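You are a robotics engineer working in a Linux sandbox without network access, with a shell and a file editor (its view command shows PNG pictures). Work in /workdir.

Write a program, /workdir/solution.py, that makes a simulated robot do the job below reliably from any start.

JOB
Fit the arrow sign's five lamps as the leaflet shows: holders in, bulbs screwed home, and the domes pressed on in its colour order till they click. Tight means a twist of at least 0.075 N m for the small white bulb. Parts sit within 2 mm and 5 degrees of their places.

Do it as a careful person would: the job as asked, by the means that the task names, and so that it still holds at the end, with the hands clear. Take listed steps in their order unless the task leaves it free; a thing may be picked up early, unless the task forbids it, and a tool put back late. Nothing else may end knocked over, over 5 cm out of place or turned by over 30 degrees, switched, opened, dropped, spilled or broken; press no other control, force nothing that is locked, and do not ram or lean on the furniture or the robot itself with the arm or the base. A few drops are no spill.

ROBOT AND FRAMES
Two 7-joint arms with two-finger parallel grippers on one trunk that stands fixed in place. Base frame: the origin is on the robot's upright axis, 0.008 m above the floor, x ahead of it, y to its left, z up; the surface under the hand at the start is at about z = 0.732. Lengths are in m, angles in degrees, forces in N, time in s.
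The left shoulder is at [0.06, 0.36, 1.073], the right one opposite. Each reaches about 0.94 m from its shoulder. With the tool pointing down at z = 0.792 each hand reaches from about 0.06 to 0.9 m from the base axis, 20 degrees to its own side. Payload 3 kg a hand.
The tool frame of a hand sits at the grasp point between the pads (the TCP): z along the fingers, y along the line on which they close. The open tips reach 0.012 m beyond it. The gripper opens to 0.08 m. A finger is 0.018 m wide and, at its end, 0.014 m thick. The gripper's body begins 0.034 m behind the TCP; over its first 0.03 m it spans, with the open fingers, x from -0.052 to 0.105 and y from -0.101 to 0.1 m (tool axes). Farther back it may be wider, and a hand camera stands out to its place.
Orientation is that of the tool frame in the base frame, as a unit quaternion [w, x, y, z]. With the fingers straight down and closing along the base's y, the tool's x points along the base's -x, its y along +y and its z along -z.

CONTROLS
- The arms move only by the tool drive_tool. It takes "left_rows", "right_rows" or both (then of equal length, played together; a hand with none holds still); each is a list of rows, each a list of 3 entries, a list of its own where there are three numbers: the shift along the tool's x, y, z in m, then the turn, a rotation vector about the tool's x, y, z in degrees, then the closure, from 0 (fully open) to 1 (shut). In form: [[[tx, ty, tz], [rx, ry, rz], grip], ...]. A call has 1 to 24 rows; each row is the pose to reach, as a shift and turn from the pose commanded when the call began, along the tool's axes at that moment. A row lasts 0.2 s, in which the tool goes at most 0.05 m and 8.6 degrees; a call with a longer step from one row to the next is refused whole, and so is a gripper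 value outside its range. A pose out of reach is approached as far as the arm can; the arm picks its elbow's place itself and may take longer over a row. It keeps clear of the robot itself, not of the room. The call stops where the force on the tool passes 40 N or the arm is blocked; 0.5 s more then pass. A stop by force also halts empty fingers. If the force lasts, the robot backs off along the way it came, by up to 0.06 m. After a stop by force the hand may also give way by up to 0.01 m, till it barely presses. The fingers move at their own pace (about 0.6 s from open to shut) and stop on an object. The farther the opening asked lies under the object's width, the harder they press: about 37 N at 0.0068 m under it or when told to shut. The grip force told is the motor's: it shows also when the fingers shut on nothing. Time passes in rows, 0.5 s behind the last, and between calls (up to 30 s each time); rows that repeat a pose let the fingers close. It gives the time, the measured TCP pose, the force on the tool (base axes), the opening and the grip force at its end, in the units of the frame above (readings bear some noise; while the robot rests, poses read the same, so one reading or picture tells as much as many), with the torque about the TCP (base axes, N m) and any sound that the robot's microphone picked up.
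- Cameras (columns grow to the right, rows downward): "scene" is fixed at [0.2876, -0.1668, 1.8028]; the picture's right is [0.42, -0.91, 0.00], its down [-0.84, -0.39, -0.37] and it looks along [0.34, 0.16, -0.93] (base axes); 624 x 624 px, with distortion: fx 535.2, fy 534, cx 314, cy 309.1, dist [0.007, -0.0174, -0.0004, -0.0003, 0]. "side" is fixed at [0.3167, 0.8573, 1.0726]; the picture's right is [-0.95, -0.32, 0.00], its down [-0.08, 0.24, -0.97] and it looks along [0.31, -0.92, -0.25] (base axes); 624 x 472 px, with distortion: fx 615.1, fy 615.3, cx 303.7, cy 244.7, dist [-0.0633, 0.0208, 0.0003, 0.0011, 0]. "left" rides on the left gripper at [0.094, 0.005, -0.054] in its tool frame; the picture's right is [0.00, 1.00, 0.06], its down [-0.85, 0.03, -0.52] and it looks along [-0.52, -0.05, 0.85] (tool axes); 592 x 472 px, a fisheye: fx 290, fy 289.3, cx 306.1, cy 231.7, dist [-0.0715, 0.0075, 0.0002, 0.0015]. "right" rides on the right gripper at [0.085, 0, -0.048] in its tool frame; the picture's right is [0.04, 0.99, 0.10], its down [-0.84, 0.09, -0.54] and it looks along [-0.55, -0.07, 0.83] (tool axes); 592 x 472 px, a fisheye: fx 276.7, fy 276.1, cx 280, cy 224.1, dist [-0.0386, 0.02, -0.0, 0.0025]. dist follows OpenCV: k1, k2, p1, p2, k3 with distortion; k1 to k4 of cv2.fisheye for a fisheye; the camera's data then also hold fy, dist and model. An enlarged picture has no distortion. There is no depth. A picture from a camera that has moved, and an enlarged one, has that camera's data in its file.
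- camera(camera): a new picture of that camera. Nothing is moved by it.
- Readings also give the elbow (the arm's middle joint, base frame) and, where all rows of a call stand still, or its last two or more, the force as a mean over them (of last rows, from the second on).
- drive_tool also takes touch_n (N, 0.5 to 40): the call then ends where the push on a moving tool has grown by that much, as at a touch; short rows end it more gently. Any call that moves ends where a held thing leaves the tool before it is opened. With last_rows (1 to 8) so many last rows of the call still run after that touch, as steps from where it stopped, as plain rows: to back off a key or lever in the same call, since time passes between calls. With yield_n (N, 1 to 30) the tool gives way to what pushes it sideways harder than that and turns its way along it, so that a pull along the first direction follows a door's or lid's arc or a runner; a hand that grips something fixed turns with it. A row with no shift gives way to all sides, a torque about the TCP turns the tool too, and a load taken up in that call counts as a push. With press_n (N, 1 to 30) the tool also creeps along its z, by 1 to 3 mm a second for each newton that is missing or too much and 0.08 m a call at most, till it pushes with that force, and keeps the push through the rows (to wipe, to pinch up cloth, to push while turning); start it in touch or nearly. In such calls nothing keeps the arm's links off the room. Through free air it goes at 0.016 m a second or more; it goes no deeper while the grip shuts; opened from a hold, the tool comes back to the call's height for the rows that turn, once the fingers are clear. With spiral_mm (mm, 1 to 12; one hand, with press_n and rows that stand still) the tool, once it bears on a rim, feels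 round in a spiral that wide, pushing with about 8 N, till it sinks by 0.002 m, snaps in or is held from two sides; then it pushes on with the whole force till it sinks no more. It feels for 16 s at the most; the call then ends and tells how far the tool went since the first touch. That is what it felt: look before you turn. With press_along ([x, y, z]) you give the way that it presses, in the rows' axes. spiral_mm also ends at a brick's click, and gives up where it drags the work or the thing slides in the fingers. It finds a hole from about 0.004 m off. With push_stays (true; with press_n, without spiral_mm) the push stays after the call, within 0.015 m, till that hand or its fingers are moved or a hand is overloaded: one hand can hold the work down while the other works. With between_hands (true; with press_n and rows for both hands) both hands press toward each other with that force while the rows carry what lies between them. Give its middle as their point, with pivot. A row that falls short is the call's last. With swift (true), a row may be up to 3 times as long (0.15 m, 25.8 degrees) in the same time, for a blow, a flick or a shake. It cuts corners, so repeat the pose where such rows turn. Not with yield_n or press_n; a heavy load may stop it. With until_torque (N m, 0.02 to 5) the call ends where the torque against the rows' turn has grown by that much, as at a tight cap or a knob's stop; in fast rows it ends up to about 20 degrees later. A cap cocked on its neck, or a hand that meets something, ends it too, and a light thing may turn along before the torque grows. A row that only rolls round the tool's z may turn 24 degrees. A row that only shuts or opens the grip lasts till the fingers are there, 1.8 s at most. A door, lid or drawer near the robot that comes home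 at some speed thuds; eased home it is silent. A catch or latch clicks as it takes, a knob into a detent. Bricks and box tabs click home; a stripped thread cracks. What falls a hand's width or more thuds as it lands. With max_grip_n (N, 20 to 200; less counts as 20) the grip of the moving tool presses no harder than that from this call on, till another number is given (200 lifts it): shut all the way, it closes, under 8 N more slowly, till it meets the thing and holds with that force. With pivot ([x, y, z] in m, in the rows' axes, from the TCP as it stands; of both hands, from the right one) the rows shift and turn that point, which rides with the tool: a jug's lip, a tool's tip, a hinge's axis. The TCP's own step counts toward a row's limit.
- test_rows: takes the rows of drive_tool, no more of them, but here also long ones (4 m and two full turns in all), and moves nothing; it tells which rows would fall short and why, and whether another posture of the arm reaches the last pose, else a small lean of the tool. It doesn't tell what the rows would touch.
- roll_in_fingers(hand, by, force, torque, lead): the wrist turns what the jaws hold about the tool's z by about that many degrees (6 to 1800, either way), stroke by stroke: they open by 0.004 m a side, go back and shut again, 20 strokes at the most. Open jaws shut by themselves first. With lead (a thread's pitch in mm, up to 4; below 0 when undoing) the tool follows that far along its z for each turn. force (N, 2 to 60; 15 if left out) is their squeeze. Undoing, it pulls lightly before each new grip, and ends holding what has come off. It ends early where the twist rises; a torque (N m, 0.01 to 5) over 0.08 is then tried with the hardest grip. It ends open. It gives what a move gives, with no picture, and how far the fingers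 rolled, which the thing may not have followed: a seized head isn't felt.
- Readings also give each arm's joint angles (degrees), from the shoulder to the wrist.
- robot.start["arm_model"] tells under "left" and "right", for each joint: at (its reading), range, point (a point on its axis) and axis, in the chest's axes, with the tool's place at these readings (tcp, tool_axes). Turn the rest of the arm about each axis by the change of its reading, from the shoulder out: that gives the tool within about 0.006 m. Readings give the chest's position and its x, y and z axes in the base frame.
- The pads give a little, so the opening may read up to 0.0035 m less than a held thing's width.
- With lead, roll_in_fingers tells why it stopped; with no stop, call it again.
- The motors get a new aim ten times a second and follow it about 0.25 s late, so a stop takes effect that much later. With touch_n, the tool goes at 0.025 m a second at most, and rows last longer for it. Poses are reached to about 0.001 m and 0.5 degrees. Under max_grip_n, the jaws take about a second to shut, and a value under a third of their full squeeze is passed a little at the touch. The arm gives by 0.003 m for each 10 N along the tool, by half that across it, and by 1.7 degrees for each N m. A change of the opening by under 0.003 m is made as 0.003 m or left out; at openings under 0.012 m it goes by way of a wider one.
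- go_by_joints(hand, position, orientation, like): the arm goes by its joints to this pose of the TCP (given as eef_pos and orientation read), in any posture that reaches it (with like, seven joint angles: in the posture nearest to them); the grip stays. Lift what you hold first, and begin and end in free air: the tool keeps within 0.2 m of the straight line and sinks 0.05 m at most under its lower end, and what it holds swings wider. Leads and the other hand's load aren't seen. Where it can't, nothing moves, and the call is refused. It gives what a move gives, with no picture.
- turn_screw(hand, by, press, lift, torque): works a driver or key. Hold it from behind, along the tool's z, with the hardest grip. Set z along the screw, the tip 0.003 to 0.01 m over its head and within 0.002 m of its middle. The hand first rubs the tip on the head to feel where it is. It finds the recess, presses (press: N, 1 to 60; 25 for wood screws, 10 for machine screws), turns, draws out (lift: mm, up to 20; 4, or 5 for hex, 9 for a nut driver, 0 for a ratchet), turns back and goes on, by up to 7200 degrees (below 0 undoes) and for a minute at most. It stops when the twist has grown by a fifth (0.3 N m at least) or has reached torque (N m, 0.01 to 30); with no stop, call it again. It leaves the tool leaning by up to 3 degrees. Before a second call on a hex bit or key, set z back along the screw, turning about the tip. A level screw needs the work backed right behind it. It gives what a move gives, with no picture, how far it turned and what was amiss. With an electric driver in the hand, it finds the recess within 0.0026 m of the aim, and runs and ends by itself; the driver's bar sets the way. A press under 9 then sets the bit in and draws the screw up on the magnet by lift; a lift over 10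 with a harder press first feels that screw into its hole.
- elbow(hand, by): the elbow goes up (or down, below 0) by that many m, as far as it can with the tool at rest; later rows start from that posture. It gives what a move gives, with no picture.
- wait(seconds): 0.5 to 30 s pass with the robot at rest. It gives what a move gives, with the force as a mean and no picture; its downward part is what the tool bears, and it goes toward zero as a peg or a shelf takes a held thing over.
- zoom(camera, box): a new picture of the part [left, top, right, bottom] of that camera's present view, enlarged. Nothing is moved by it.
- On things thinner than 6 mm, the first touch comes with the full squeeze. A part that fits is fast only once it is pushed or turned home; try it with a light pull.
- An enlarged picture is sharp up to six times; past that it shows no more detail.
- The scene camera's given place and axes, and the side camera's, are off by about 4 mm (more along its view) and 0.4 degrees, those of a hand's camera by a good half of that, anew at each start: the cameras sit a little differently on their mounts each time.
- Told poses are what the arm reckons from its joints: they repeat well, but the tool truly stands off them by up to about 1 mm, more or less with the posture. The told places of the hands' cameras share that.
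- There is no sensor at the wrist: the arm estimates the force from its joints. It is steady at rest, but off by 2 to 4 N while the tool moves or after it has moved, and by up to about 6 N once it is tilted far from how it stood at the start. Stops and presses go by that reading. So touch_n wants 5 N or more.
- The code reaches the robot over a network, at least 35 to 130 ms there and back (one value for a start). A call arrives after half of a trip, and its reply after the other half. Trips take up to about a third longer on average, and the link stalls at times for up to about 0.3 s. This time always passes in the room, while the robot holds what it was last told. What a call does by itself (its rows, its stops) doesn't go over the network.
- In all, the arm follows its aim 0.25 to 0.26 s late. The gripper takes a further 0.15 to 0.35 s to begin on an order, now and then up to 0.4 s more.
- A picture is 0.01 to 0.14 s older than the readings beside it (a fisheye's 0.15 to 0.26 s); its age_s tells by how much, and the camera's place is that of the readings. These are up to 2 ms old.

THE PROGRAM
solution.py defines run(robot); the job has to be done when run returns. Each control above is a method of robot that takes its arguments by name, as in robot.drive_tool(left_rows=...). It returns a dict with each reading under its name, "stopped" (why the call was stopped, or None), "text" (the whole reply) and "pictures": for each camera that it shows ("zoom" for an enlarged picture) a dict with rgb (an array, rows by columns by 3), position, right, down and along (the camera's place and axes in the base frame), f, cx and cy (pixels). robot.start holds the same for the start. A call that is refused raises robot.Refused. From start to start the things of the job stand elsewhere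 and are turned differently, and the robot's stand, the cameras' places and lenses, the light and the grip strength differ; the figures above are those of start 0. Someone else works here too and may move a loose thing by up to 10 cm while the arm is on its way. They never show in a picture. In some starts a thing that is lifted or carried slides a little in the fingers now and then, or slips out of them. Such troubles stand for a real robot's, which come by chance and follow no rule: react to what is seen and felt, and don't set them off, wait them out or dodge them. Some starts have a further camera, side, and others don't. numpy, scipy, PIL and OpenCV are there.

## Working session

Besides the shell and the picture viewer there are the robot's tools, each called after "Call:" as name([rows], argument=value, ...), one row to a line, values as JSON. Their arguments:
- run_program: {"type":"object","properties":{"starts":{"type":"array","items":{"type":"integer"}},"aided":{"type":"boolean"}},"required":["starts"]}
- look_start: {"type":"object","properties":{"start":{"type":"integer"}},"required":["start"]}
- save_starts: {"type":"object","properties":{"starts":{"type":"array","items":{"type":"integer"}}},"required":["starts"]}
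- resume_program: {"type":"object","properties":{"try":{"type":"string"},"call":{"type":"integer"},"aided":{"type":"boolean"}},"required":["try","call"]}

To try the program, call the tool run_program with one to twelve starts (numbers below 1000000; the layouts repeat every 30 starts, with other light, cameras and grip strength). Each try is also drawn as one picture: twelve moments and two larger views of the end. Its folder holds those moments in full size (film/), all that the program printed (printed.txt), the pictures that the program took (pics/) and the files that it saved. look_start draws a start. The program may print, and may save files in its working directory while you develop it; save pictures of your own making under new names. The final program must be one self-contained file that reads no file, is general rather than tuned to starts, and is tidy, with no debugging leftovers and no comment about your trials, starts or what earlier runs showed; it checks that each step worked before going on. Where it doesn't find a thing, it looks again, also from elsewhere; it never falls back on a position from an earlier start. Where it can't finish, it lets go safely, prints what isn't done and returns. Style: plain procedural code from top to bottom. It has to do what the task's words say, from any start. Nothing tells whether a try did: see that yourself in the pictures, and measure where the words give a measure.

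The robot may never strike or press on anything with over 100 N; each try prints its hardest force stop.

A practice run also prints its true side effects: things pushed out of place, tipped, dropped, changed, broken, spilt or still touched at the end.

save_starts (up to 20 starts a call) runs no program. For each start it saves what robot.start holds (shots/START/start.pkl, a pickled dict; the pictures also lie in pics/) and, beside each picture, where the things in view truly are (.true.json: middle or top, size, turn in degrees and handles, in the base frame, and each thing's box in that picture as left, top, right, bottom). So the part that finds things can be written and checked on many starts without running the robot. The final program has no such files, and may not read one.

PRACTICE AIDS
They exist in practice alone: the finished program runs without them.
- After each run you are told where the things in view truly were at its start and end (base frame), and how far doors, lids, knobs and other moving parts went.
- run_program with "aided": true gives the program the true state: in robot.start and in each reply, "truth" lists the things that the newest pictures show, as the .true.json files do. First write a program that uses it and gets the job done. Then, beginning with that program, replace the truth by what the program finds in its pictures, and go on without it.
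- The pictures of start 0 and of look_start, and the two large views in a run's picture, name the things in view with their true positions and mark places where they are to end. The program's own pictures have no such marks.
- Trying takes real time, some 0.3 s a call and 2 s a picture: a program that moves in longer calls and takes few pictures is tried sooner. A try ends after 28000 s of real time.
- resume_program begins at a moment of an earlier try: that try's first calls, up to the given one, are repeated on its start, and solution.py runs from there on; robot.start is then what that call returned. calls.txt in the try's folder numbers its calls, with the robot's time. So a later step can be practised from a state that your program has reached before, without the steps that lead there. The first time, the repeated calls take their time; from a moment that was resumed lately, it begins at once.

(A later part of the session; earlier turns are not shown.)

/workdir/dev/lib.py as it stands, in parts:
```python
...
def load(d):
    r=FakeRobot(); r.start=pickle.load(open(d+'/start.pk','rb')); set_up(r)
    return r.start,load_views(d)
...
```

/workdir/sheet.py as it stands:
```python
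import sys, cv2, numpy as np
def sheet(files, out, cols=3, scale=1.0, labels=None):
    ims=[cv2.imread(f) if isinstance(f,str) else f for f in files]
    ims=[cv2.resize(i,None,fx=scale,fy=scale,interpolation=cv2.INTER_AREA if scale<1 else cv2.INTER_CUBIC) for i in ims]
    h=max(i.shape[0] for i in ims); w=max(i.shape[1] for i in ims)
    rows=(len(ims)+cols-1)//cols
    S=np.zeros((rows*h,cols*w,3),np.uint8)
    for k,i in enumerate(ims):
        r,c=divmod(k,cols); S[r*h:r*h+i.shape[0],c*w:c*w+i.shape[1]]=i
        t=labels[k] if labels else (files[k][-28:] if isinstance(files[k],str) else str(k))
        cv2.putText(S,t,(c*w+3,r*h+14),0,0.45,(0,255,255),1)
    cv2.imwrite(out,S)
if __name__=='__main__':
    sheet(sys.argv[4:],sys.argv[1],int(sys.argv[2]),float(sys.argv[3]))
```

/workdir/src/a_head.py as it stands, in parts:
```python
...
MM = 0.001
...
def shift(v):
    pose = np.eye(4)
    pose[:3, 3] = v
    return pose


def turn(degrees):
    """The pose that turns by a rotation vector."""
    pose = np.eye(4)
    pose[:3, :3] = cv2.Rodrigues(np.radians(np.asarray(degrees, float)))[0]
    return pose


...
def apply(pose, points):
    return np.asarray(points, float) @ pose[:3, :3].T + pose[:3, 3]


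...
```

```bash
cd /workdir && cat src/a_head.py src/b_shapes.py src/c_motion.py
```

```text
"""Fit the arrow sign's five lamps: holders in, bulbs screwed home, domes pressed on.

Poses are 4 x 4 matrices in the base frame; lengths are in m and angles in degrees.
A part's own frame has its origin at its foot and z along its axis, upward when fitted.
"""
import cv2
import numpy as np
from scipy.spatial.transform import Rotation

HANDS = ("left", "right")
SIDE = {"left": 1, "right": -1}
OTHER = {"left": "right", "right": "left"}
X, Y, Z = np.eye(3)
MM = 0.001

# What is known of the robot (last reply, commanded poses, cameras) and of the bench.
rig = {}
bench = {}


# ---------------------------------------------------------------- geometry

def unit(v):
    return np.asarray(v, float) / np.linalg.norm(v, axis=-1, keepdims=True)


def shift(v):
    pose = np.eye(4)
    pose[:3, 3] = v
    return pose


def turn(degrees):
    """The pose that turns by a rotation vector."""
    pose = np.eye(4)
    pose[:3, :3] = cv2.Rodrigues(np.radians(np.asarray(degrees, float)))[0]
    return pose


def inverse(pose):
    return np.linalg.inv(pose)


def apply(pose, points):
    return np.asarray(points, float) @ pose[:3, :3].T + pose[:3, 3]


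def turn_of(pose):
    return Rotation.from_matrix(pose[:3, :3]).as_rotvec(degrees=True)


def angle_between(a, b):
    return np.degrees(np.arccos(np.clip(unit(a) @ unit(b), -1, 1)))


def swing(a, b):
    """The smallest rotation vector that takes direction a to direction b."""
    axis = np.cross(a, b)
    return angle_between(a, b) * (unit(axis) if np.linalg.norm(axis) > 1e-9 else X)


def bearing(v):
    return np.degrees(np.arctan2(v[1], v[0]))


def wrap(angle, middle=0.0, period=360.0):
    return middle + (angle - middle + period / 2) % period - period / 2


def tool_pose(place, yaw, lean=(0, 0, 0)):
    """Fingers down, turned by yaw about the vertical, then leant by a rotation vector."""
    return shift(place) @ turn(lean) @ turn(Z * yaw) @ np.diag([-1.0, 1, -1, 1])


def yaw_and_lean(pose):
    lean = swing(-Z, pose[:3, 2])
    return bearing(-(turn(-lean) @ pose)[:3, 0]), lean


# ---------------------------------------------------------------- shapes
# A shape is a list of convex solids, each given by its corners.

FULL_OPENING = 80 * MM
WRIST_BEHIND = 207 * MM
WRIST_ASIDE = 88 * MM
ARM_LENGTH = 716 * MM
YAW_RANGE = 150


def lathe(*profile):
    """Corners of a round solid from (radius, height) pairs in mm."""
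    angles = np.linspace(0, 2 * np.pi, 32, endpoint=False)
    return MM * np.array([[r * np.cos(a), r * np.sin(a), z] for r, z in profile for a in angles])


def stack(*layers):
    """Corners of a solid from rectangles (x from, x to, y from, y to, z) in mm."""
    return MM * np.array([[x, y, z] for x0, x1, y0, y1, z in layers for x in (x0, x1) for y in (y0, y1)], float)


def both_fingers(solids, width):
    return [(solid + [0, width / 2, 0]) * [1, side, 1] for solid in solids for side in (1, -1)]


def mirrored(*half):
    """A level loop from the corners of one half, in mm."""
    return MM * np.array([[x, y, 0] for x, y in half] + [[x, -y, 0] for x, y in half[::-1] if y], float)


def placed(pose, solids):
    return [apply(pose, solid) for solid in solids]


# The gripper, in the tool's frame.
PAD = [stack((-8.65, 8.65, 0, 9.4, -5.45), (-8.65, 8.65, 0, 9.4, 9.1), (-5.75, 5.75, 0, 9.4, 12))]
FINGER = [stack((-9, 9, 9.4, 14, -4), (-9, 9, 9.4, 14, 9), (-6, 6, 9.4, 14, 12)),
          stack((-9, 9, 8, 14, -4), (-10, 10, 15, 25, -20)),
          stack((-10, 10, 12, 25, -20), (-10.5, 10.5, 12, 26, -34))]
PALM = [stack((-20, 20, -101, 101, -34), (-28, 28, -103, 103, -100))]

# The sign and its jig at their usual size: origin in the middle of the sign's face, x to its point.
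SIGN_EDGE = mirrored((-210, 43.5), (84, 43.5), (84, 84), (210, 0))
SIGN_FACE = mirrored((-202.8, 35.7), (88.6, 35.7), (88.6, 70.5), (196.8, 0))
SEATS = MM * np.array([[-168 + 73.5 * k, 0, 0] for k in range(5)])


# ---------------------------------------------------------------- arms

def call(control, **arguments):
    """Use a control of the robot and keep its readings."""
    reply = getattr(rig["robot"], control)(**arguments)
    if "left_eef_pos" in reply:
        rig["reply"] = reply
    return reply


def measured(hand):
    w, x, y, z = rig["reply"][hand + "_orientation"]
    pose = shift(rig["reply"][hand + "_eef_pos"])
    pose[:3, :3] = Rotation.from_quat([x, y, z, w]).as_matrix()
    return pose


def opening(hand):
    return rig["reply"][hand + "_width"]


def set_up(robot):
    rig.clear()
    bench.clear()
    rig.update(robot=robot, reply=robot.start, aim={}, closure={}, shoulder={}, lens={}, mount={},
               mount_error={}, held={})
    for hand in HANDS:
        picture = robot.start["pictures"][hand]
        rig["aim"][hand] = measured(hand)
        rig["closure"][hand] = float(np.clip(1 - opening(hand) / FULL_OPENING, 0, 1))
        rig["shoulder"][hand] = np.add(robot.start["chest position"],
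                                       robot.start["arm_model"][hand]["point"][0])
        rig["lens"][hand] = picture
        rig["mount"][hand] = inverse(measured(hand)) @ told_pose(picture)
        rig["mount_error"][hand] = np.eye(4)
        rig["held"][hand] = None


def middle_yaw(hand, place):
    """The yaw at which the last joint is in the middle of its range."""
    return bearing(place - rig["shoulder"][hand]) - 45 * SIDE[hand]


def stretch(hand, pose):
    """How far the wrist is from the shoulder at this pose of the tool."""
    axis = pose[:3, 2]
    line = pose[:3, 3] - WRIST_BEHIND * axis - rig["shoulder"][hand]
    return np.linalg.norm(line - WRIST_ASIDE * unit(line - (line @ axis) * axis))


def reaches(hand, pose, spare=0.0):
    yaw = wrap(yaw_and_lean(pose)[0] - middle_yaw(hand, pose[:3, 3]))
    return abs(yaw) < YAW_RANGE and 0.27 < stretch(hand, pose) < ARM_LENGTH - spare


def way(hand, goals, step):
    """Poses a row apart through the goals, turning the way that the last joint allows."""
    place = rig["aim"][hand][:3, 3]
    yaw, lean = yaw_and_lean(rig["aim"][hand])
    last_joint = rig["reply"][hand + "_joint angles"][6]
    yaw = wrap(yaw, middle_yaw(hand, place) + SIDE[hand] * (last_joint + 45))
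    here, poses = np.r_[place, yaw, lean], []
    for goal in goals:
        yaw, lean = yaw_and_lean(goal)
        there = np.r_[goal[:3, 3], wrap(yaw, middle_yaw(hand, goal[:3, 3])), lean]
        if abs(wrap(yaw - here[3])) < 15 and np.linalg.norm(there[:2] - here[:2]) < 0.05:
            there[3] = wrap(yaw, here[3])
        change = there - here
        turning = abs(change[3]) + np.linalg.norm(change[4:])
        count = int(np.ceil(max(np.linalg.norm(change[:3]) / step, turning / 8, 1)))
        for k in range(1, count + 1):
            between = here + change * k / count
            poses.append(tool_pose(between[:3], between[3], between[4:]))
        here = there
    return poses


def drive(hand, poses, **options):
    """Play poses as rows. Returns why the hand stopped early, or None."""
    for first in range(0, len(poses), 21):
        steps = [inverse(rig["aim"][hand]) @ pose for pose in poses[first:first + 21]]
        rows = [[s[:3, 3].tolist(), turn_of(s).tolist(), rig["closure"][hand]] for s in steps]
        reply = call("drive_tool", **{hand + "_rows": rows}, **options)
        aim = rig["aim"][hand] @ steps[-1]
        stopped = reply["stopped"] or ("out of reach" if "out of reach" in reply["text"] else None)
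        error = inverse(aim) @ measured(hand)
        if stopped or "press_n" in options or "yield_n" in options or np.linalg.norm(error[:3, 3]) > 8 * MM:
            aim = measured(hand)
        elif np.linalg.norm(steps[-1][:3, 3]) > 15 * MM and "touch_n" not in options:
            aim = aim @ shift(0.3 * error[:3, 3]) @ turn(0.3 * turn_of(error))
        rig["aim"][hand] = aim
        if stopped:
            return stopped
    return None


def move(hand, *goals, step=0.04, **options):
    """Go through the goals in straight lines and come to rest at the last."""
    poses = way(hand, goals, step)
    return drive(hand, poses + poses[-1:], **options)


def set_jaws(hand, width, force=20):
    rig["closure"][hand] = float(np.clip(1 - width / FULL_OPENING, 0, 1))
    call("drive_tool", **{hand + "_rows": [[[0, 0, 0], [0, 0, 0], rig["closure"][hand]]]}, max_grip_n=force)
```

```bash
cd /workdir && cat src/d_camera.py src/e_fit.py src/f_sign.py; cat dev/log.py dev/lib.py dev/c1.py
```

```text
# ---------------------------------------------------------------- cameras

def told_pose(picture):
    pose = shift(picture["position"])
    pose[:3, :3] = Rotation.from_matrix(np.c_[picture["right"], picture["down"], picture["along"]]).as_matrix()
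    return pose


def make_view(hand, picture):
    return dict(picture, hand=hand, told=told_pose(picture), tool=measured(hand), opening=opening(hand))


def eye(view):
    """The camera's pose, with the error of its mount taken out."""
    return view["told"] @ rig["mount_error"][view["hand"]]


def through_lens(lens, points):
    """Pixels of points given in the camera's frame."""
    if lens.get("model") == "fisheye":
        aside = np.maximum(np.hypot(points[..., 0], points[..., 1]), 1e-9)
        angle = np.arctan2(aside, points[..., 2])
        bent = angle * (1 + sum(k * angle ** (2 * n + 2) for n, k in enumerate(lens["dist"])))
        flat = points[..., :2] * (bent / aside)[..., None]
    else:
        flat = points[..., :2] / np.maximum(points[..., 2:], 1e-3)
    return flat * [lens["f"], lens.get("fy", lens["f"])] + [lens["cx"], lens["cy"]]


def project(view, points):
    return through_lens(view, apply(inverse(eye(view)), points))


def ray(view, pixels):
    flat = (np.asarray(pixels, float) - [view["cx"], view["cy"]]) / view["f"]
    return unit(np.concatenate([flat, np.ones_like(flat[..., :1])], axis=-1) @ eye(view)[:3, :3].T)


def on_level(view, pixels, height):
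    origin, along = eye(view)[:3, 3], ray(view, pixels)
    return origin + along * (height - origin[2]) / along[..., 2:]


def in_picture(view, pixels, border=0):
    rows, columns = view["rgb"].shape[:2]
    return np.all((pixels >= border) & (pixels <= np.array([columns, rows]) - 1 - border), axis=-1)


def sample(image, pixels):
    pixels = np.asarray(pixels, np.float32)
    return cv2.remap(image, pixels[..., 0], pixels[..., 1], cv2.INTER_LINEAR, borderMode=cv2.BORDER_REPLICATE)


def look(hand, middle, radius):
    """An enlarged picture, from the hand's camera, of a ball round a point."""
    lens = rig["lens"][hand]
    seen = apply(inverse(measured(hand) @ rig["mount"][hand] @ rig["mount_error"][hand]), middle)
    size = np.array(lens["rgb"].shape[1::-1])
    ends = through_lens(lens, seen + np.outer([-radius, radius], X))
    pixel = np.clip(ends.mean(axis=0), 20, size - 20)
    half = np.array([max(abs(ends[1, 0] - ends[0, 0]) / 2, 40), 16])
    box = np.r_[np.maximum(pixel - half, 0), np.minimum(pixel + half, size)]
    return make_view(hand, call("zoom", camera=hand, box=[int(b) for b in box])["pictures"]["zoom"])


# ---------------------------------------------------------------- fitting shapes to pictures

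def hull_of(pixels):
    """Indices of the outermost pixels, in the order that has the inside on the left."""
    return cv2.convexHull(pixels.astype(np.float32), returnPoints=False)[:, 0]


def covered(view, solids, pixels, margin):
    """Which pixels lie within a margin (in pixels) of the solids."""
    hit = np.zeros(len(pixels), bool)
    for solid in solids:
        corners = project(view, solid)
        corners = corners[hull_of(corners)]
        if len(corners) > 2:
            sides = unit(np.roll(corners, -1, axis=0) - corners)
            outward = np.c_[sides[:, 1], -sides[:, 0]]
            hit |= (pixels @ outward.T - np.sum(corners * outward, axis=1)).max(axis=1) < margin
    return hit


def along_loop(view, loop, count):
    """Points spread evenly over a closed line as the view shows it, and their directions."""
    ends = np.roll(loop, -1, axis=0)
    marks = np.r_[0, np.cumsum(np.linalg.norm(unit(ends - eye(view)[:3, 3]) - unit(loop - eye(view)[:3, 3]), axis=1))]
    places = np.interp((np.arange(count) + 0.5) / count * marks[-1], marks, np.arange(len(marks)))
    side = places.astype(int)
    return loop[side] + (places - side)[:, None] * (ends - loop)[side], unit((ends - loop)[side])


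def outline(view, solids, loops, screens, count):
    """The visible points of the solids' outline and of level loops, with their outward normals."""
    points, directions = [], []
    for k, loop in enumerate([s[hull_of(project(view, s))] for s in solids] + list(loops)):
        on_loop, along = along_loop(view, loop, count)
        free = ~covered(view, solids[:k] + solids[k + 1:] if k < len(solids) else [], project(view, on_loop), 0.5)
        points.append(on_loop[free])
        directions.append(along[free])
    points, directions = np.concatenate(points), np.concatenate(directions)
    pixels = project(view, points)
    along = project(view, points + 0.1 * MM * directions) - pixels + 1e-9
    margin = 1.2 * MM * view["f"] / np.linalg.norm(points.mean(axis=0) - eye(view)[:3, 3])
    seen = in_picture(view, pixels, 4) & ~covered(view, screens, pixels, margin)
    return points[seen], pixels[seen], unit(np.c_[along[:, 1], -along[:, 0]])[seen]


def tones(view):
    """The picture on a scale on which an edge is as strong in the shade as in the light."""
    if "tones" not in view:
        view["tones"] = np.log(cv2.GaussianBlur(view["rgb"].astype(np.float32), (0, 0), 0.7) + 60)
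    return view["tones"]


def find_edges(view, points, pixels, normals, span, inside=None):
    """For each point of an outline the nearby edge, as a plane through the camera.

    With a map that is high inside the thing, its falling flank counts; else any step in colour.
    Returns the planes' normals, how far the points are from them, and how clear the edges are.
    """
    sight = points - eye(view)[:3, 3]
    pixel_size = np.linalg.norm(ray(view, pixels + normals) - unit(sight), axis=1) * np.linalg.norm(sight, axis=1)
    reach = max(span / np.median(pixel_size), 2.0)
    pace = max(reach / 12, 0.5)
    offsets = np.arange(-16, 17) * pace
    sideways = np.c_[-normals[:, 1], normals[:, 0]]
    lines = pixels[:, None] + offsets[None, :, None] * normals[:, None]
    image, across = tones(view) if inside is None else inside, max(pace, 1.2) * normals[:, None]
    steps = np.mean([sample(image, lines + k * sideways[:, None] - across)
                     - sample(image, lines + k * sideways[:, None] + across) for k in (-1.5, 0, 1.5)], axis=0)
    steps = np.linalg.norm(steps, axis=2) if inside is None else np.maximum(steps, 0)
    before, at, after = steps[:, :-2], steps[:, 1:-1], steps[:, 2:]
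    worth = ((at >= before) & (at > after)) * at ** 2 / (at ** 2 + 0.15 ** 2) * at ** 0.3
    best = np.argmax(worth * np.exp(-(offsets[1:-1] / reach) ** 2), axis=1)
    before, at, after, worth = (a[np.arange(len(best)), best] for a in (before, at, after, worth))
    offset = offsets[best + 1] + pace * np.clip(0.5 * (after - before) / (2 * at - before - after + 1e-6), -0.5, 0.5)
    found = pixels + offset[:, None] * normals
    planes = unit(np.cross(ray(view, found + sideways), ray(view, found)))
    clear = (worth > 0) * at ** 4 / (at ** 4 + 0.05 ** 4)
    return planes, -np.sum(planes * sight, axis=1), clear


def solve(slopes, gaps, weights, span, so_far, spread):
    """One step of robust least squares, with each unknown held to its spread round nought."""
    step = np.zeros(len(spread))
    for _ in range(4):
        robust = weights / (1 + ((gaps - slopes @ step) / (0.4 * span)) ** 2) ** 2
        step = np.linalg.solve((slopes.T * robust) @ slopes + np.diag(spread ** -2.0),
                               (slopes.T * robust) @ gaps - so_far / spread ** 2)
    return step


# ---------------------------------------------------------------- the sign and the cameras' mounts

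def hand_solids(view):
    """The parts of the hand that stand in its own camera's view."""
    return placed(view["tool"], both_fingers(PAD + FINGER, view["opening"]) + PALM)


def redness(view):
    red, green, blue = cv2.split(tones(view))
    return np.minimum(red - 2 * green + blue, red - green)


def spot_sign(views):
    """The sign's rough pose and size, from the red rim in a plan made of the views; or None."""
    cell, height = 3 * MM, 0.77
    x, y = np.meshgrid(np.arange(0.15, 1.1, cell), np.arange(-0.7, 0.7, cell))
    points = np.stack([x, y, np.full_like(x, height)], axis=-1)
    total, count = np.zeros(x.shape, np.float32), np.zeros(x.shape, np.float32)
    for view in views:
        pixels = project(view, points)
        weight = in_picture(view, pixels) / np.linalg.norm(points - eye(view)[:3, 3], axis=-1) ** 8
        total += weight * np.clip(sample(redness(view), pixels), -0.1, 0.5)
        count += weight
    plan = cv2.GaussianBlur(total / np.maximum(count, 1e-6), (0, 0), 1.2)
    found = []
    for yaw in range(-180, 180, 2):
        for size in (0.93, 0.965, 1.0, 1.035, 1.07):
            rim = np.zeros((171, 171), np.float32)
            for loop, value in ((SIGN_EDGE, 1), (SIGN_FACE, 0)):
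                cv2.fillPoly(rim, [np.int32(8 * (apply(turn(Z * yaw), loop * size)[:, :2] / cell + 85))], value, shift=3)
            match = cv2.matchTemplate(plan, (rim - cv2.GaussianBlur(rim, (0, 0), 4)) / rim.sum(), cv2.TM_CCORR)
            _, score, _, (column, row) = cv2.minMaxLoc(match)
            found.append((score, shift(points[row + 85, column + 85]) @ turn(Z * yaw), size))
    score, pose, size = max(found, key=lambda f: f[0])
    return (pose, size) if score > 0.05 else None


def calibrate(finger_views, sign_views, pose, size):
    """Fit the sign's pose and size together with the errors of both cameras' mounts.

    The pads pin each camera to its hand, and the sign's white face pins the views to each other.
    Returns the share of the face's edge that was found where it should be.
    """
    spread = np.array([20 * MM] * 3 + [5, 0.05] + [2 * MM, 2 * MM, 3 * MM, 0.25, 0.25, 0.25] * 2)
    unknowns = np.zeros(17)
    for span in MM * np.array([12, 8, 6, 4, 3, 2, 1.5, 1, 0.7, 0.5, 0.4]):
        bench["sign"], bench["size"] = shift(unknowns[:3]) @ pose @ turn(Z * unknowns[3]), size + unknowns[4]
        rows, agreeing = [], []
        for k, view in enumerate(finger_views + sign_views):
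            on_sign = k >= len(finger_views)
            if on_sign:
                points, pixels, normals = outline(view, [], [on_jig(SIGN_FACE)], hand_solids(view), 240)
                inside = -redness(view) if span > 1.8 * MM else tones(view)[..., 1].copy()
            else:
                pads, fingers = (placed(view["tool"], both_fingers(s, view["opening"])) for s in (PAD, FINGER))
                points, pixels, normals = outline(view, pads, [], fingers, 120)
                inside = -tones(view).max(axis=2)
            if len(points) < 10:
                continue
            planes, gaps, clear = find_edges(view, points, pixels, normals, span if on_sign else min(span, 5 * MM), inside)
            slopes, arm = np.zeros((len(points), 17)), points - bench["sign"][:3, 3]
            if on_sign:
                slopes[:, :5] = np.c_[planes, np.radians(np.cross(arm, planes)[:, 2]), np.sum(planes * arm, axis=1)]
                agreeing.append(clear * (abs(gaps) < MM))
            first, own = 5 + 6 * HANDS.index(view["hand"]), planes @ eye(view)[:3, :3]
            slopes[:, first:first + 6] = -np.c_[own, np.radians(np.cross(apply(inverse(eye(view)), points), own))]
            sharpness = 0.25 if on_sign else 1.0
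            rows.append((slopes * sharpness, gaps * sharpness, clear / (0.4 * MM) ** 2))
        if not agreeing:
            return 0.0
        unknowns += solve(*(np.concatenate(r) for r in zip(*rows)), span, unknowns, spread)
        for hand, error in zip(HANDS, unknowns[5:].reshape(2, 6)):
            rig["mount_error"][hand] = shift(error[:3]) @ turn(error[3:])
    return np.concatenate(agreeing).mean()


def on_jig(points):
    return apply(bench["sign"], np.asarray(points) * bench["size"])


import pickle, time, sys
_mv = make_view
_n = [0, 0]
def make_view(hand, picture):
    v = _mv(hand, picture)
    f = sys._getframe(1); names = []
    while f is not None and f.f_code.co_name != 'run' and len(names) < 3:
        if f.f_code.co_name not in ('look', 'wrapped'): names.append(f.f_code.co_name)
        f = f.f_back
    v['id'] = _n[0]
    pickle.dump(dict(v, rgb=cv2.imencode('.png', v['rgb'])[1], cam=hand, tag='<'.join(names), truth=rig.get('truth'), call=_n[1], err=dict(rig['mount_error'])), open(f'p{_n[0]:03d}.pkl', 'wb'))
    _n[0] += 1
    return v
_call = call
def call(control, **a):
    r = _call(control, **a); _n[1] += 1
    if 'truth' in r: rig['truth'] = r['truth']
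    if 'left_eef_pos' in r:
        h = a.get('hand') or ('left' if 'left_rows' in a else 'right')
        ex = [l for l in r['text'].split('\n') if not l.startswith(('time_s', 'left_', 'right_', 'chest', 'left joints allow', 'right joints allow'))]
        o = {k: (np.round(v, 2).tolist() if not isinstance(v, str) else v) for k, v in a.items() if not k.endswith('rows') and k != 'hand'}
        with open('moves.txt', 'a') as f:
            print(f"[{_n[1]}] t={r['time_s']} {h[0]} {o or ''} p={r[h+'_eef_pos']} F={r[h+'_contact_force']} w={r[h+'_width']} g={r[h+'_finger_force']} q={[round(a) for a in r[h+'_joint angles']]}", *ex, file=f)
    return r
import sys,glob,pickle,json,os
sys.path.insert(0,'/workdir')
from sheet import sheet
exec(''.join(open(f).read() for f in sorted(glob.glob('/workdir/src/*.py'))))
class FakeRobot: pass
def load_views(d):
    V=[]
    for f in sorted(glob.glob(d+'/p*.pkl')):
        v=pickle.load(open(f,'rb'))
        if v['rgb'].ndim<3: v['rgb']=cv2.imdecode(v['rgb'],1)
        V.append(v)
    return V
def load(d):
    r=FakeRobot(); r.start=pickle.load(open(d+'/start.pk','rb')); set_up(r)
    return r.start,load_views(d)
def draw(view,pts,col=(0,255,255),im=None,k=1):
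    if im is None: im=cv2.resize(view['rgb'][...,::-1],None,fx=k,fy=k,interpolation=cv2.INTER_CUBIC)
    for p in project(view,pts):
        if abs(p).max()<5000: cv2.circle(im,tuple(np.round(((p+.5)*k-.5)*8).astype(int)),6,col,-1,cv2.LINE_AA,3)
    return im
np.set_printoptions(precision=2,suppress=True,linewidth=200)
def truth_of(st,V):
    T=list(st['truth'])
    return [t for t in T if 'shirt' not in t['name']]
FULL_OPENING=0.08; WRIST_BEHIND=0.207; WRIST_ASIDE=0.088; ARM_LENGTH=0.716; YAW_RANGE=150
def run(robot):
    set_up(robot); t0=time.time()
    pickle.dump(robot.start,open('start.pk','wb'))
    sg=[t for t in robot.start['truth'] if 'sign' in t['name']]
    ys=sg[0]['centre'][1] if sg else np.mean([t['centre'][1] for t in robot.start['truth'] if 'shirt' not in t['name']])-0.03
    for h in HANDS: move(h,tool_pose([0.4,SIDE[h]*0.5,1.05],0))
    for h in HANDS:
        for w in (0.03,0.08):
            set_jaws(h,w); call('wait',seconds=0.5)
            look(h,apply(measured(h),[0,0,0.003]),w/2+0.018)
        for x,tx,dys in ((0.42,0.49,(0.4,0.24,0.08)),(0.65,0.76,(0.08,0.24,0.4))):
            for dy in dys:
                y=ys+SIDE[h]*dy
                T=tool_pose([x+0.09,y,1.05],0)
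                while not reaches(h,T,0.01): T=shift([-0.01,0,0])@T
                move(h,T)
                look(h,[tx,y,0.75],0.19)
                if dy==0.08 or dy==0.4: make_view(h,call('camera',camera=h)['pictures'][h])
                if dy==0.08 and x>0.6:
                    move(h,tool_pose([0.72,y,1.08],0,[0,-25,0]))
                    look(h,[0.97,ys,0.84],0.24)
        move(h,tool_pose([0.4,SIDE[h]*0.5,1.05],0))
    print(time.time()-t0)
```

```bash
cd /workdir && python3 - <<'E'
exec(open('dev/lib.py').read())
st,V=load('runs/010_start5')
ims=[v['rgb'][...,::-1] for v in V if 'model' not in v or v.get('model')!='fisheye']
print(len(ims))
sheet(ims,'tmp/a.png',6,0.5,None)
for t in st['truth']: print(t)
E
cat dev/dim3.py
```

```text
18
{'name': 'black lamp holder', 'centre': [0.614, 0.261, 0.773], 'size': [0.021, 0.021, 0.029], 'yaw': -35.0, 'tilt': 0, 'foot_top_z': [0.758, 0.787]}
{'name': 'black lamp holder', 'centre': [0.479, 0.208, 0.764], 'size': [0.021, 0.021, 0.029], 'yaw': -118.0, 'tilt': 0, 'foot_top_z': [0.75, 0.779]}
{'name': 'black lamp holder', 'centre': [0.706, 0.197, 0.773], 'size': [0.021, 0.021, 0.029], 'yaw': -139.0, 'tilt': 0, 'foot_top_z': [0.758, 0.787]}
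{'name': 'black lamp holder', 'centre': [0.728, 0.366, 0.76], 'size': [0.021, 0.021, 0.029], 'yaw': -10.0, 'tilt': 91, 'foot_top_z': [0.749, 0.771]}
{'name': 'black lamp holder', 'centre': [0.829, -0.173, 0.773], 'size': [0.021, 0.021, 0.029], 'yaw': -45.0, 'tilt': 0, 'foot_top_z': [0.758, 0.787]}
{'name': 'small white bulb', 'centre': [0.695, 0.342, 0.76], 'size': [0.021, 0.021, 0.04], 'yaw': 78.0, 'tilt': 90, 'foot_top_z': [0.747, 0.772]}
{'name': 'yellow lamp dome', 'centre': [0.782, -0.34, 0.785], 'size': [0.045, 0.045, 0.053], 'yaw': 2.0, 'tilt': 0, 'foot_top_z': [0.758, 0.812]}
{'name': 'small white bulb', 'centre': [0.831, 0.232, 0.767], 'size': [0.021, 0.021, 0.04], 'yaw': 63.0, 'tilt': 72, 'foot_top_z': [0.749, 0.785]}
{'name': 'red lamp dome', 'centre': [0.622, -0.432, 0.781], 'size': [0.045, 0.045, 0.053], 'yaw': -169.0, 'tilt': 14, 'foot_top_z': [0.749, 0.813]}
{'name': 'small white bulb', 'centre': [0.784, 0.123, 0.768], 'size': [0.021, 0.021, 0.04], 'yaw': -87.0, 'tilt': 90, 'foot_top_z': [0.756, 0.781]}
{'name': 'blue lamp dome', 'centre': [0.831, -0.224, 0.785], 'size': [0.045, 0.045, 0.053], 'yaw': 37.0, 'tilt': 0, 'foot_top_z': [0.758, 0.812]}
{'name': 'small white bulb', 'centre': [0.829, 0.048, 0.768], 'size': [0.021, 0.021, 0.04], 'yaw': -145.0, 'tilt': 90, 'foot_top_z': [0.756, 0.781]}
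{'name': 'yellow lamp dome', 'centre': [0.806, -0.111, 0.785], 'size': [0.045, 0.045, 0.053], 'yaw': -148.0, 'tilt': 0, 'foot_top_z': [0.758, 0.812]}
{'name': 'small white bulb', 'centre': [0.758, -0.049, 0.768], 'size': [0.021, 0.021, 0.04], 'yaw': -88.0, 'tilt': 90, 'foot_top_z': [0.756, 0.781]}
{'name': 'green lamp dome', 'centre': [0.532, -0.395, 0.781], 'size': [0.045, 0.045, 0.053], 'yaw': -145.0, 'tilt': 13, 'foot_top_z': [0.748, 0.814]}
{'name': 'arrow sign body', 'centre': [0.629, -0.047, 0.772], 'size': [0.412, 0.165, 0.027], 'yaw': -85.0, 'tilt': 0, 'foot_top_z': [0.758, 0.785]}
exec(open('dev/lib.py').read())
from scipy.optimize import least_squares
R={}
for s in range(30):
    th=json.load(open(f'shots/{s}/pics/000_scene.true.json'))['things']
    sg=[t for t in th if 'sign' in t['name']]
    if not sg: continue
    sc=sg[0]['size'][0]/.42
    for n in ('holder','bulb','dome','sign'):
        t=[t for t in th if n in t['name']][0]
        R.setdefault(n,[]).append([(np.array(t['size'])-.0005)/sc*1000,(np.array(t['size'])+.0005)/sc*1000])
    for t in th:
        if 'bulb' not in t['name'] and t['tilt']==0 and t['foot_top_z'][0]<sg[0]['foot_top_z'][0]-.004: R.setdefault('b',[]).append((sg[0]['foot_top_z'][0]-t['foot_top_z'][0])/sc*1000)
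print('board',np.mean(R.pop('b')))
for n,a in R.items(): a=np.array(a); print(n,a[:,0].max(0),a[:,1].min(0))
rig['mount_error']={'x':np.eye(4)}
def V(n):
    p=json.load(open(f'runs/004_start0/pics/{n}_zoom.json')); p['rgb']=cv2.imread(f'runs/004_start0/pics/{n}_zoom.png')[...,::-1].copy(); p['hand']='x'; p['told']=told_pose(p); return p
sc=1.031
def holder(q): return [stack(*[(-q[0]+c,q[0]-c,-q[0]+d,q[0]-d,z) for c,d,z in ((q[5],q[5],0),(0,q[5],q[5]),(q[5],0,q[5]),(0,q[5],q[1]-q[5]),(q[5],0,q[1]-q[5]),(q[5],q[5],q[1]))]),lathe((q[2],q[1]),(q[2],q[3]-q[4]),(q[2]-q[4],q[3]))]
def bulb(q): return [lathe((q[0],0),(q[1],q[2]),(q[1],q[3])),lathe((q[1],q[3]),(q[4],q[5]),(q[6],q[7]),(q[6],q[8]),(q[9],q[10]),(q[11],q[12]),(q[14],q[13]))]
def dome(q): return [lathe((q[0],0),(q[0],7),(q[1],q[2]),*[(q[1]*np.cos(a),q[2]+(q[3]-q[2])*np.sin(a)) for a in np.radians([15,30,45,60,75,90])])]
ims=[]
for f,q,n,T,fix in ((holder,[10.6,9.5,9.9,29.7,.4,.7],'004',shift([.6145,.2813,.7413])@turn(Z*161),(3,29.7)),(bulb,[2.2,6.4,3.5,13,9.5,16,10.7,20,33,9,37,5,40,40.9,1],'005',shift([.65,.379,.7435])@turn(Z*101)@turn(-X*90)@shift([0,0,-.021]),(13,40.95)),(dome,[22.9,22.5,33,54.6],'002',shift([.765,-.015,.7413]),(3,54.6))):
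    v=V(n); q=np.array(q,float); q0=q.copy(); x=np.zeros(6)
    def model(y): return placed(shift(y[:3]*MM)@T@turn(y[3:6]),[s*sc for s in f(y[6:])])
    best=[]
    for a in np.arange(-10,10.1,1):
        for b in np.arange(-10,10.1,1):
            y=np.r_[v['told'][:3,0]*a+v['told'][:3,1]*b,0,0,0,q]
            p,px,nn=outline(v,model(y),[],[],60); pl,g,c=find_edges(v,p,px,nn,MM); 
            s=np.linalg.norm(sample(tones(v),(px+nn*v['f']/900)[None])-sample(tones(v),(px-nn*v['f']/900)[None]),axis=2)[0]
            best.append((np.mean(np.minimum(s,.5)),y))
    y=max(best,key=lambda b:b[0])[1]
    for it,span in enumerate((1.5,1,1,.7,.5,.4,.3,.3)):
        p,px,nn=outline(v,model(y),[],[],200); pl,g,c=find_edges(v,p,px,nn,span*MM)
        tgt=project(v,p+pl*g[:,None])
        def res(y):
            hs=[cv2.convexHull(project(v,s).astype(np.float32)) for s in model(y)]
            return np.r_[[max(cv2.pointPolygonTest(s,tuple(map(float,p)),True) for s in hs) for p in tgt]*c,(y[6:]-q0)*(30 if it<2 else .3),y[:6]*.2,(y[6+fix[0]]-fix[1])*30]
        y=least_squares(res,y,jac=lambda y:np.array([(res(y+e*.02)-res(y-e*.02))/.04 for e in np.eye(len(y))]).T,loss='soft_l1',max_nfev=5).x
    print(f.__name__,y[:6],y[6:])
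    p=outline(v,model(y),[],[],80)[0]; im=draw(v,p); c=project(v,p).mean(0).astype(int); ims.append(im[max(c[1]-150,0):c[1]+150,max(c[0]-200,0):c[0]+240])
sheet(ims,'tmp/a.png',3)
```

View /workdir/tmp/a.png

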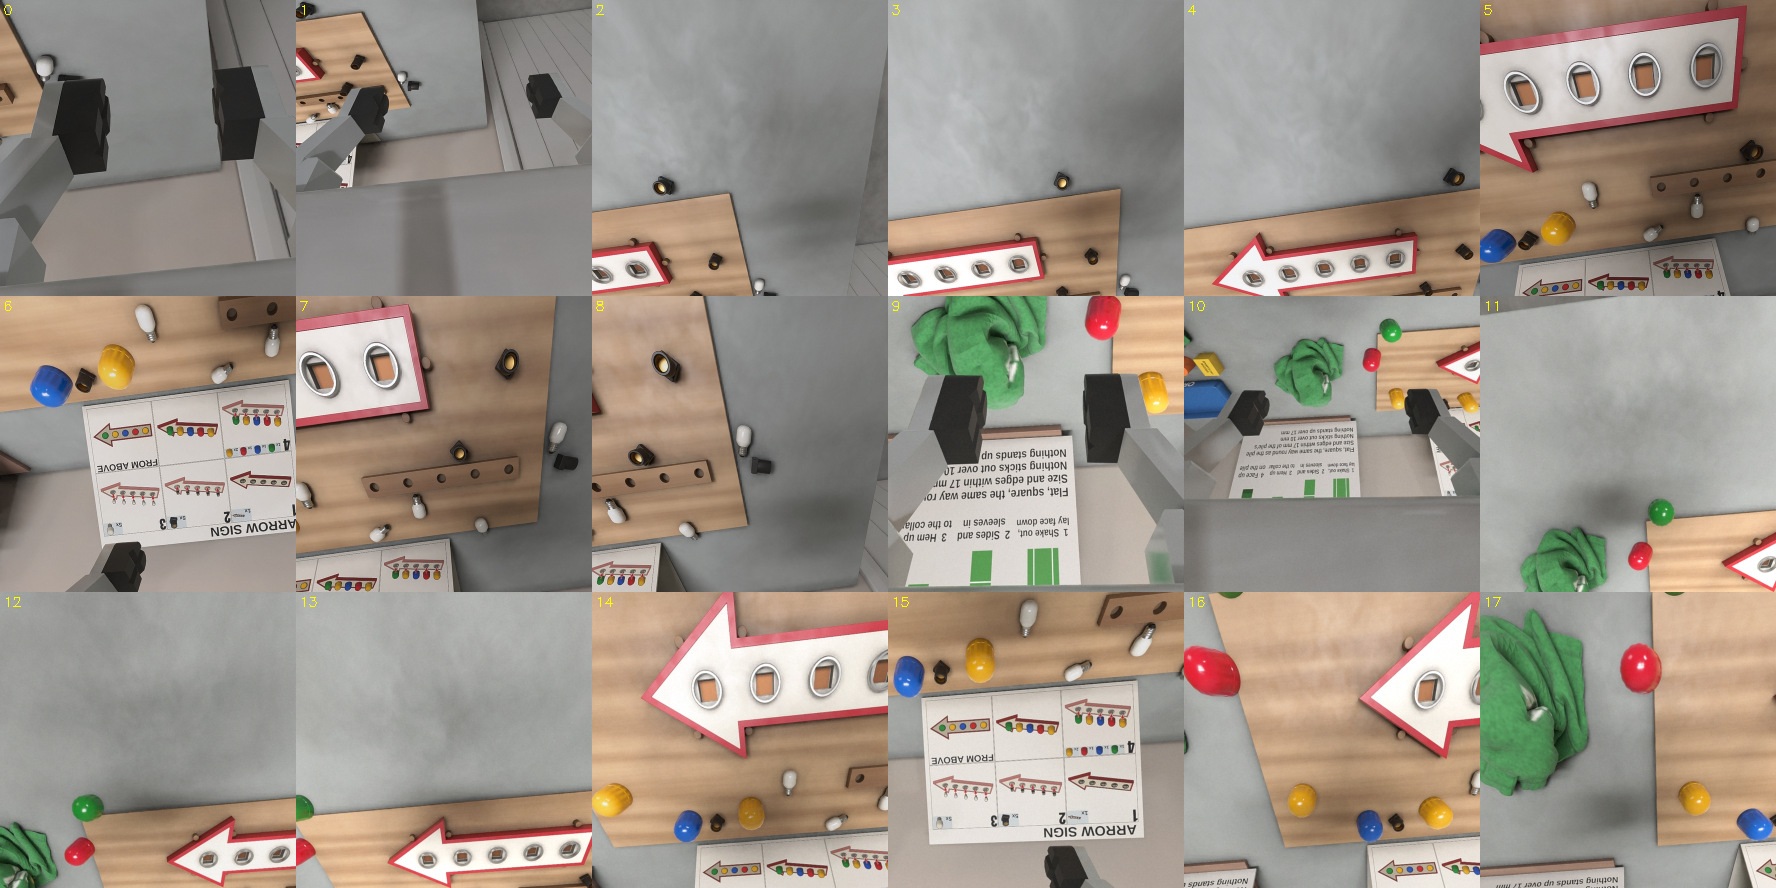

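```bash
cd /workdir && cat > dev/plan_all.py <<'E'
exec(open('dev/lib.py').read())
ims=[]
for s in range(30):
    T={}
    for f in glob.glob(f'shots/{s}/pics/*.true.json'):
        for t in json.load(open(f))['things']: T[(t['name'],tuple(t['centre']))]=t
    im=np.full((260,560,3),255,np.uint8)
    def P(x,y): return (int(280-y*440),int(250-(x-.38)*440))
    for sd in (1,-1): cv2.circle(im,P(.06,sd*.36),int(.8*440),(200,200,200),1)
    for t in T.values():
        n=t['name']; c=t['centre']; a=np.radians(t['yaw']); R=turn(Z*t['yaw'])
        if 'sign' in n:
            sc=t['size'][0]/.42; S=shift(c)@R
            for loop,col in ((SIGN_EDGE*sc,(0,0,200)),(sc*MM*np.array([[-373,-106,0],[373,-106,0],[373,235,0],[-373,235,0]]),(90,160,200)),(sc*MM*np.array([[-329,120,0],[-85,120,0],[-85,150,0],[-329,150,0]]),(40,80,120)),(MM*np.array([[-200,241,0],[200,241,0],[200,400,0],[-200,400,0]]),(0,0,0))):
                cv2.polylines(im,[np.int32([P(*p[:2]) for p in apply(S,loop)])],True,col)
        elif 'dome' in n: cv2.circle(im,P(*c[:2]),10,{'y':(0,200,230),'r':(0,0,255),'g':(0,160,0),'b':(255,0,0)}[n[0]],-1)
        elif 'holder' in n: cv2.circle(im,P(*c[:2]),5,(0,0,0) if t['tilt']<30 else (255,0,255),-1)
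        elif 'bulb' in n:
            d=np.array([np.sin(a),-np.cos(a)]); cv2.line(im,P(*(c[:2]-d*.012)),P(*c[:2]),(170,170,170),9); cv2.line(im,P(*c[:2]),P(*(c[:2]+d*.02)),(90,90,90),4)
        elif 'shirt' in n: cv2.polylines(im,[np.int32([P(*p[:2]) for p in apply(shift(c)@R,np.array([[1,1,0],[1,-1,0],[-1,-1,0],[-1,1,0]])*t['size']/2)])],True,(0,200,0))
    cv2.rectangle(im,(0,0),(559,259),(0,0,0)); cv2.putText(im,str(s),(5,20),0,.7,(0,0,0),2)
    ims.append(im)
cv2.imwrite('tmp/plans_a.png',np.vstack([np.hstack(ims[k:k+3]) for k in range(0,15,3)]))
cv2.imwrite('tmp/plans_b.png',np.vstack([np.hstack(ims[k:k+3]) for k in range(15,30,3)]))
E
python3 dev/plan_all.py
```

```text
Traceback (most recent call last):
  File "/workdir/dev/plan_all.py", line 11, in <module>
    n=t['name']; c=t['centre']; a=np.radians(t['yaw']); R=turn(Z*t['yaw'])
                                             ~^^^^^^^
KeyError: 'yaw'
```

View /workdir/tmp/plans_a.png

```text
The path /workdir/tmp/plans_a.png does not exist. Please provide a valid path.
```

View /workdir/tmp/plans_b.png

```text
The path /workdir/tmp/plans_b.png does not exist. Please provide a valid path.
```

```bash
cd /workdir && sed -i "s/n=t\['name'\]; c=/t.setdefault('yaw',0); n=t['name']; c=/" dev/plan_all.py && python3 dev/plan_all.py
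```

```text
Traceback (most recent call last):
  File "/workdir/dev/plan_all.py", line 20, in <module>
    elif 'shirt' in n: cv2.polylines(im,[np.int32([P(*p[:2]) for p in apply(shift(c)@R,np.array([[1,1,0],[1,-1,0],[-1,-1,0],[-1,1,0]])*t['size']/2)])],True,(0,200,0))
                                                                                                                                       ~^^^^^^^^
KeyError: 'size'
```

View /workdir/tmp/plans_a.png

```text
The path /workdir/tmp/plans_a.png does not exist. Please provide a valid path.
```

View /workdir/tmp/plans_b.png

```text
The path /workdir/tmp/plans_b.png does not exist. Please provide a valid path.
```

```bash
cd /workdir && sed -i "s/t.setdefault('yaw',0);/t.setdefault('yaw',0); t.setdefault('size',[.18,.18,.08]);/" dev/plan_all.py && python3 dev/plan_all.py
```

```text
(no output)
```

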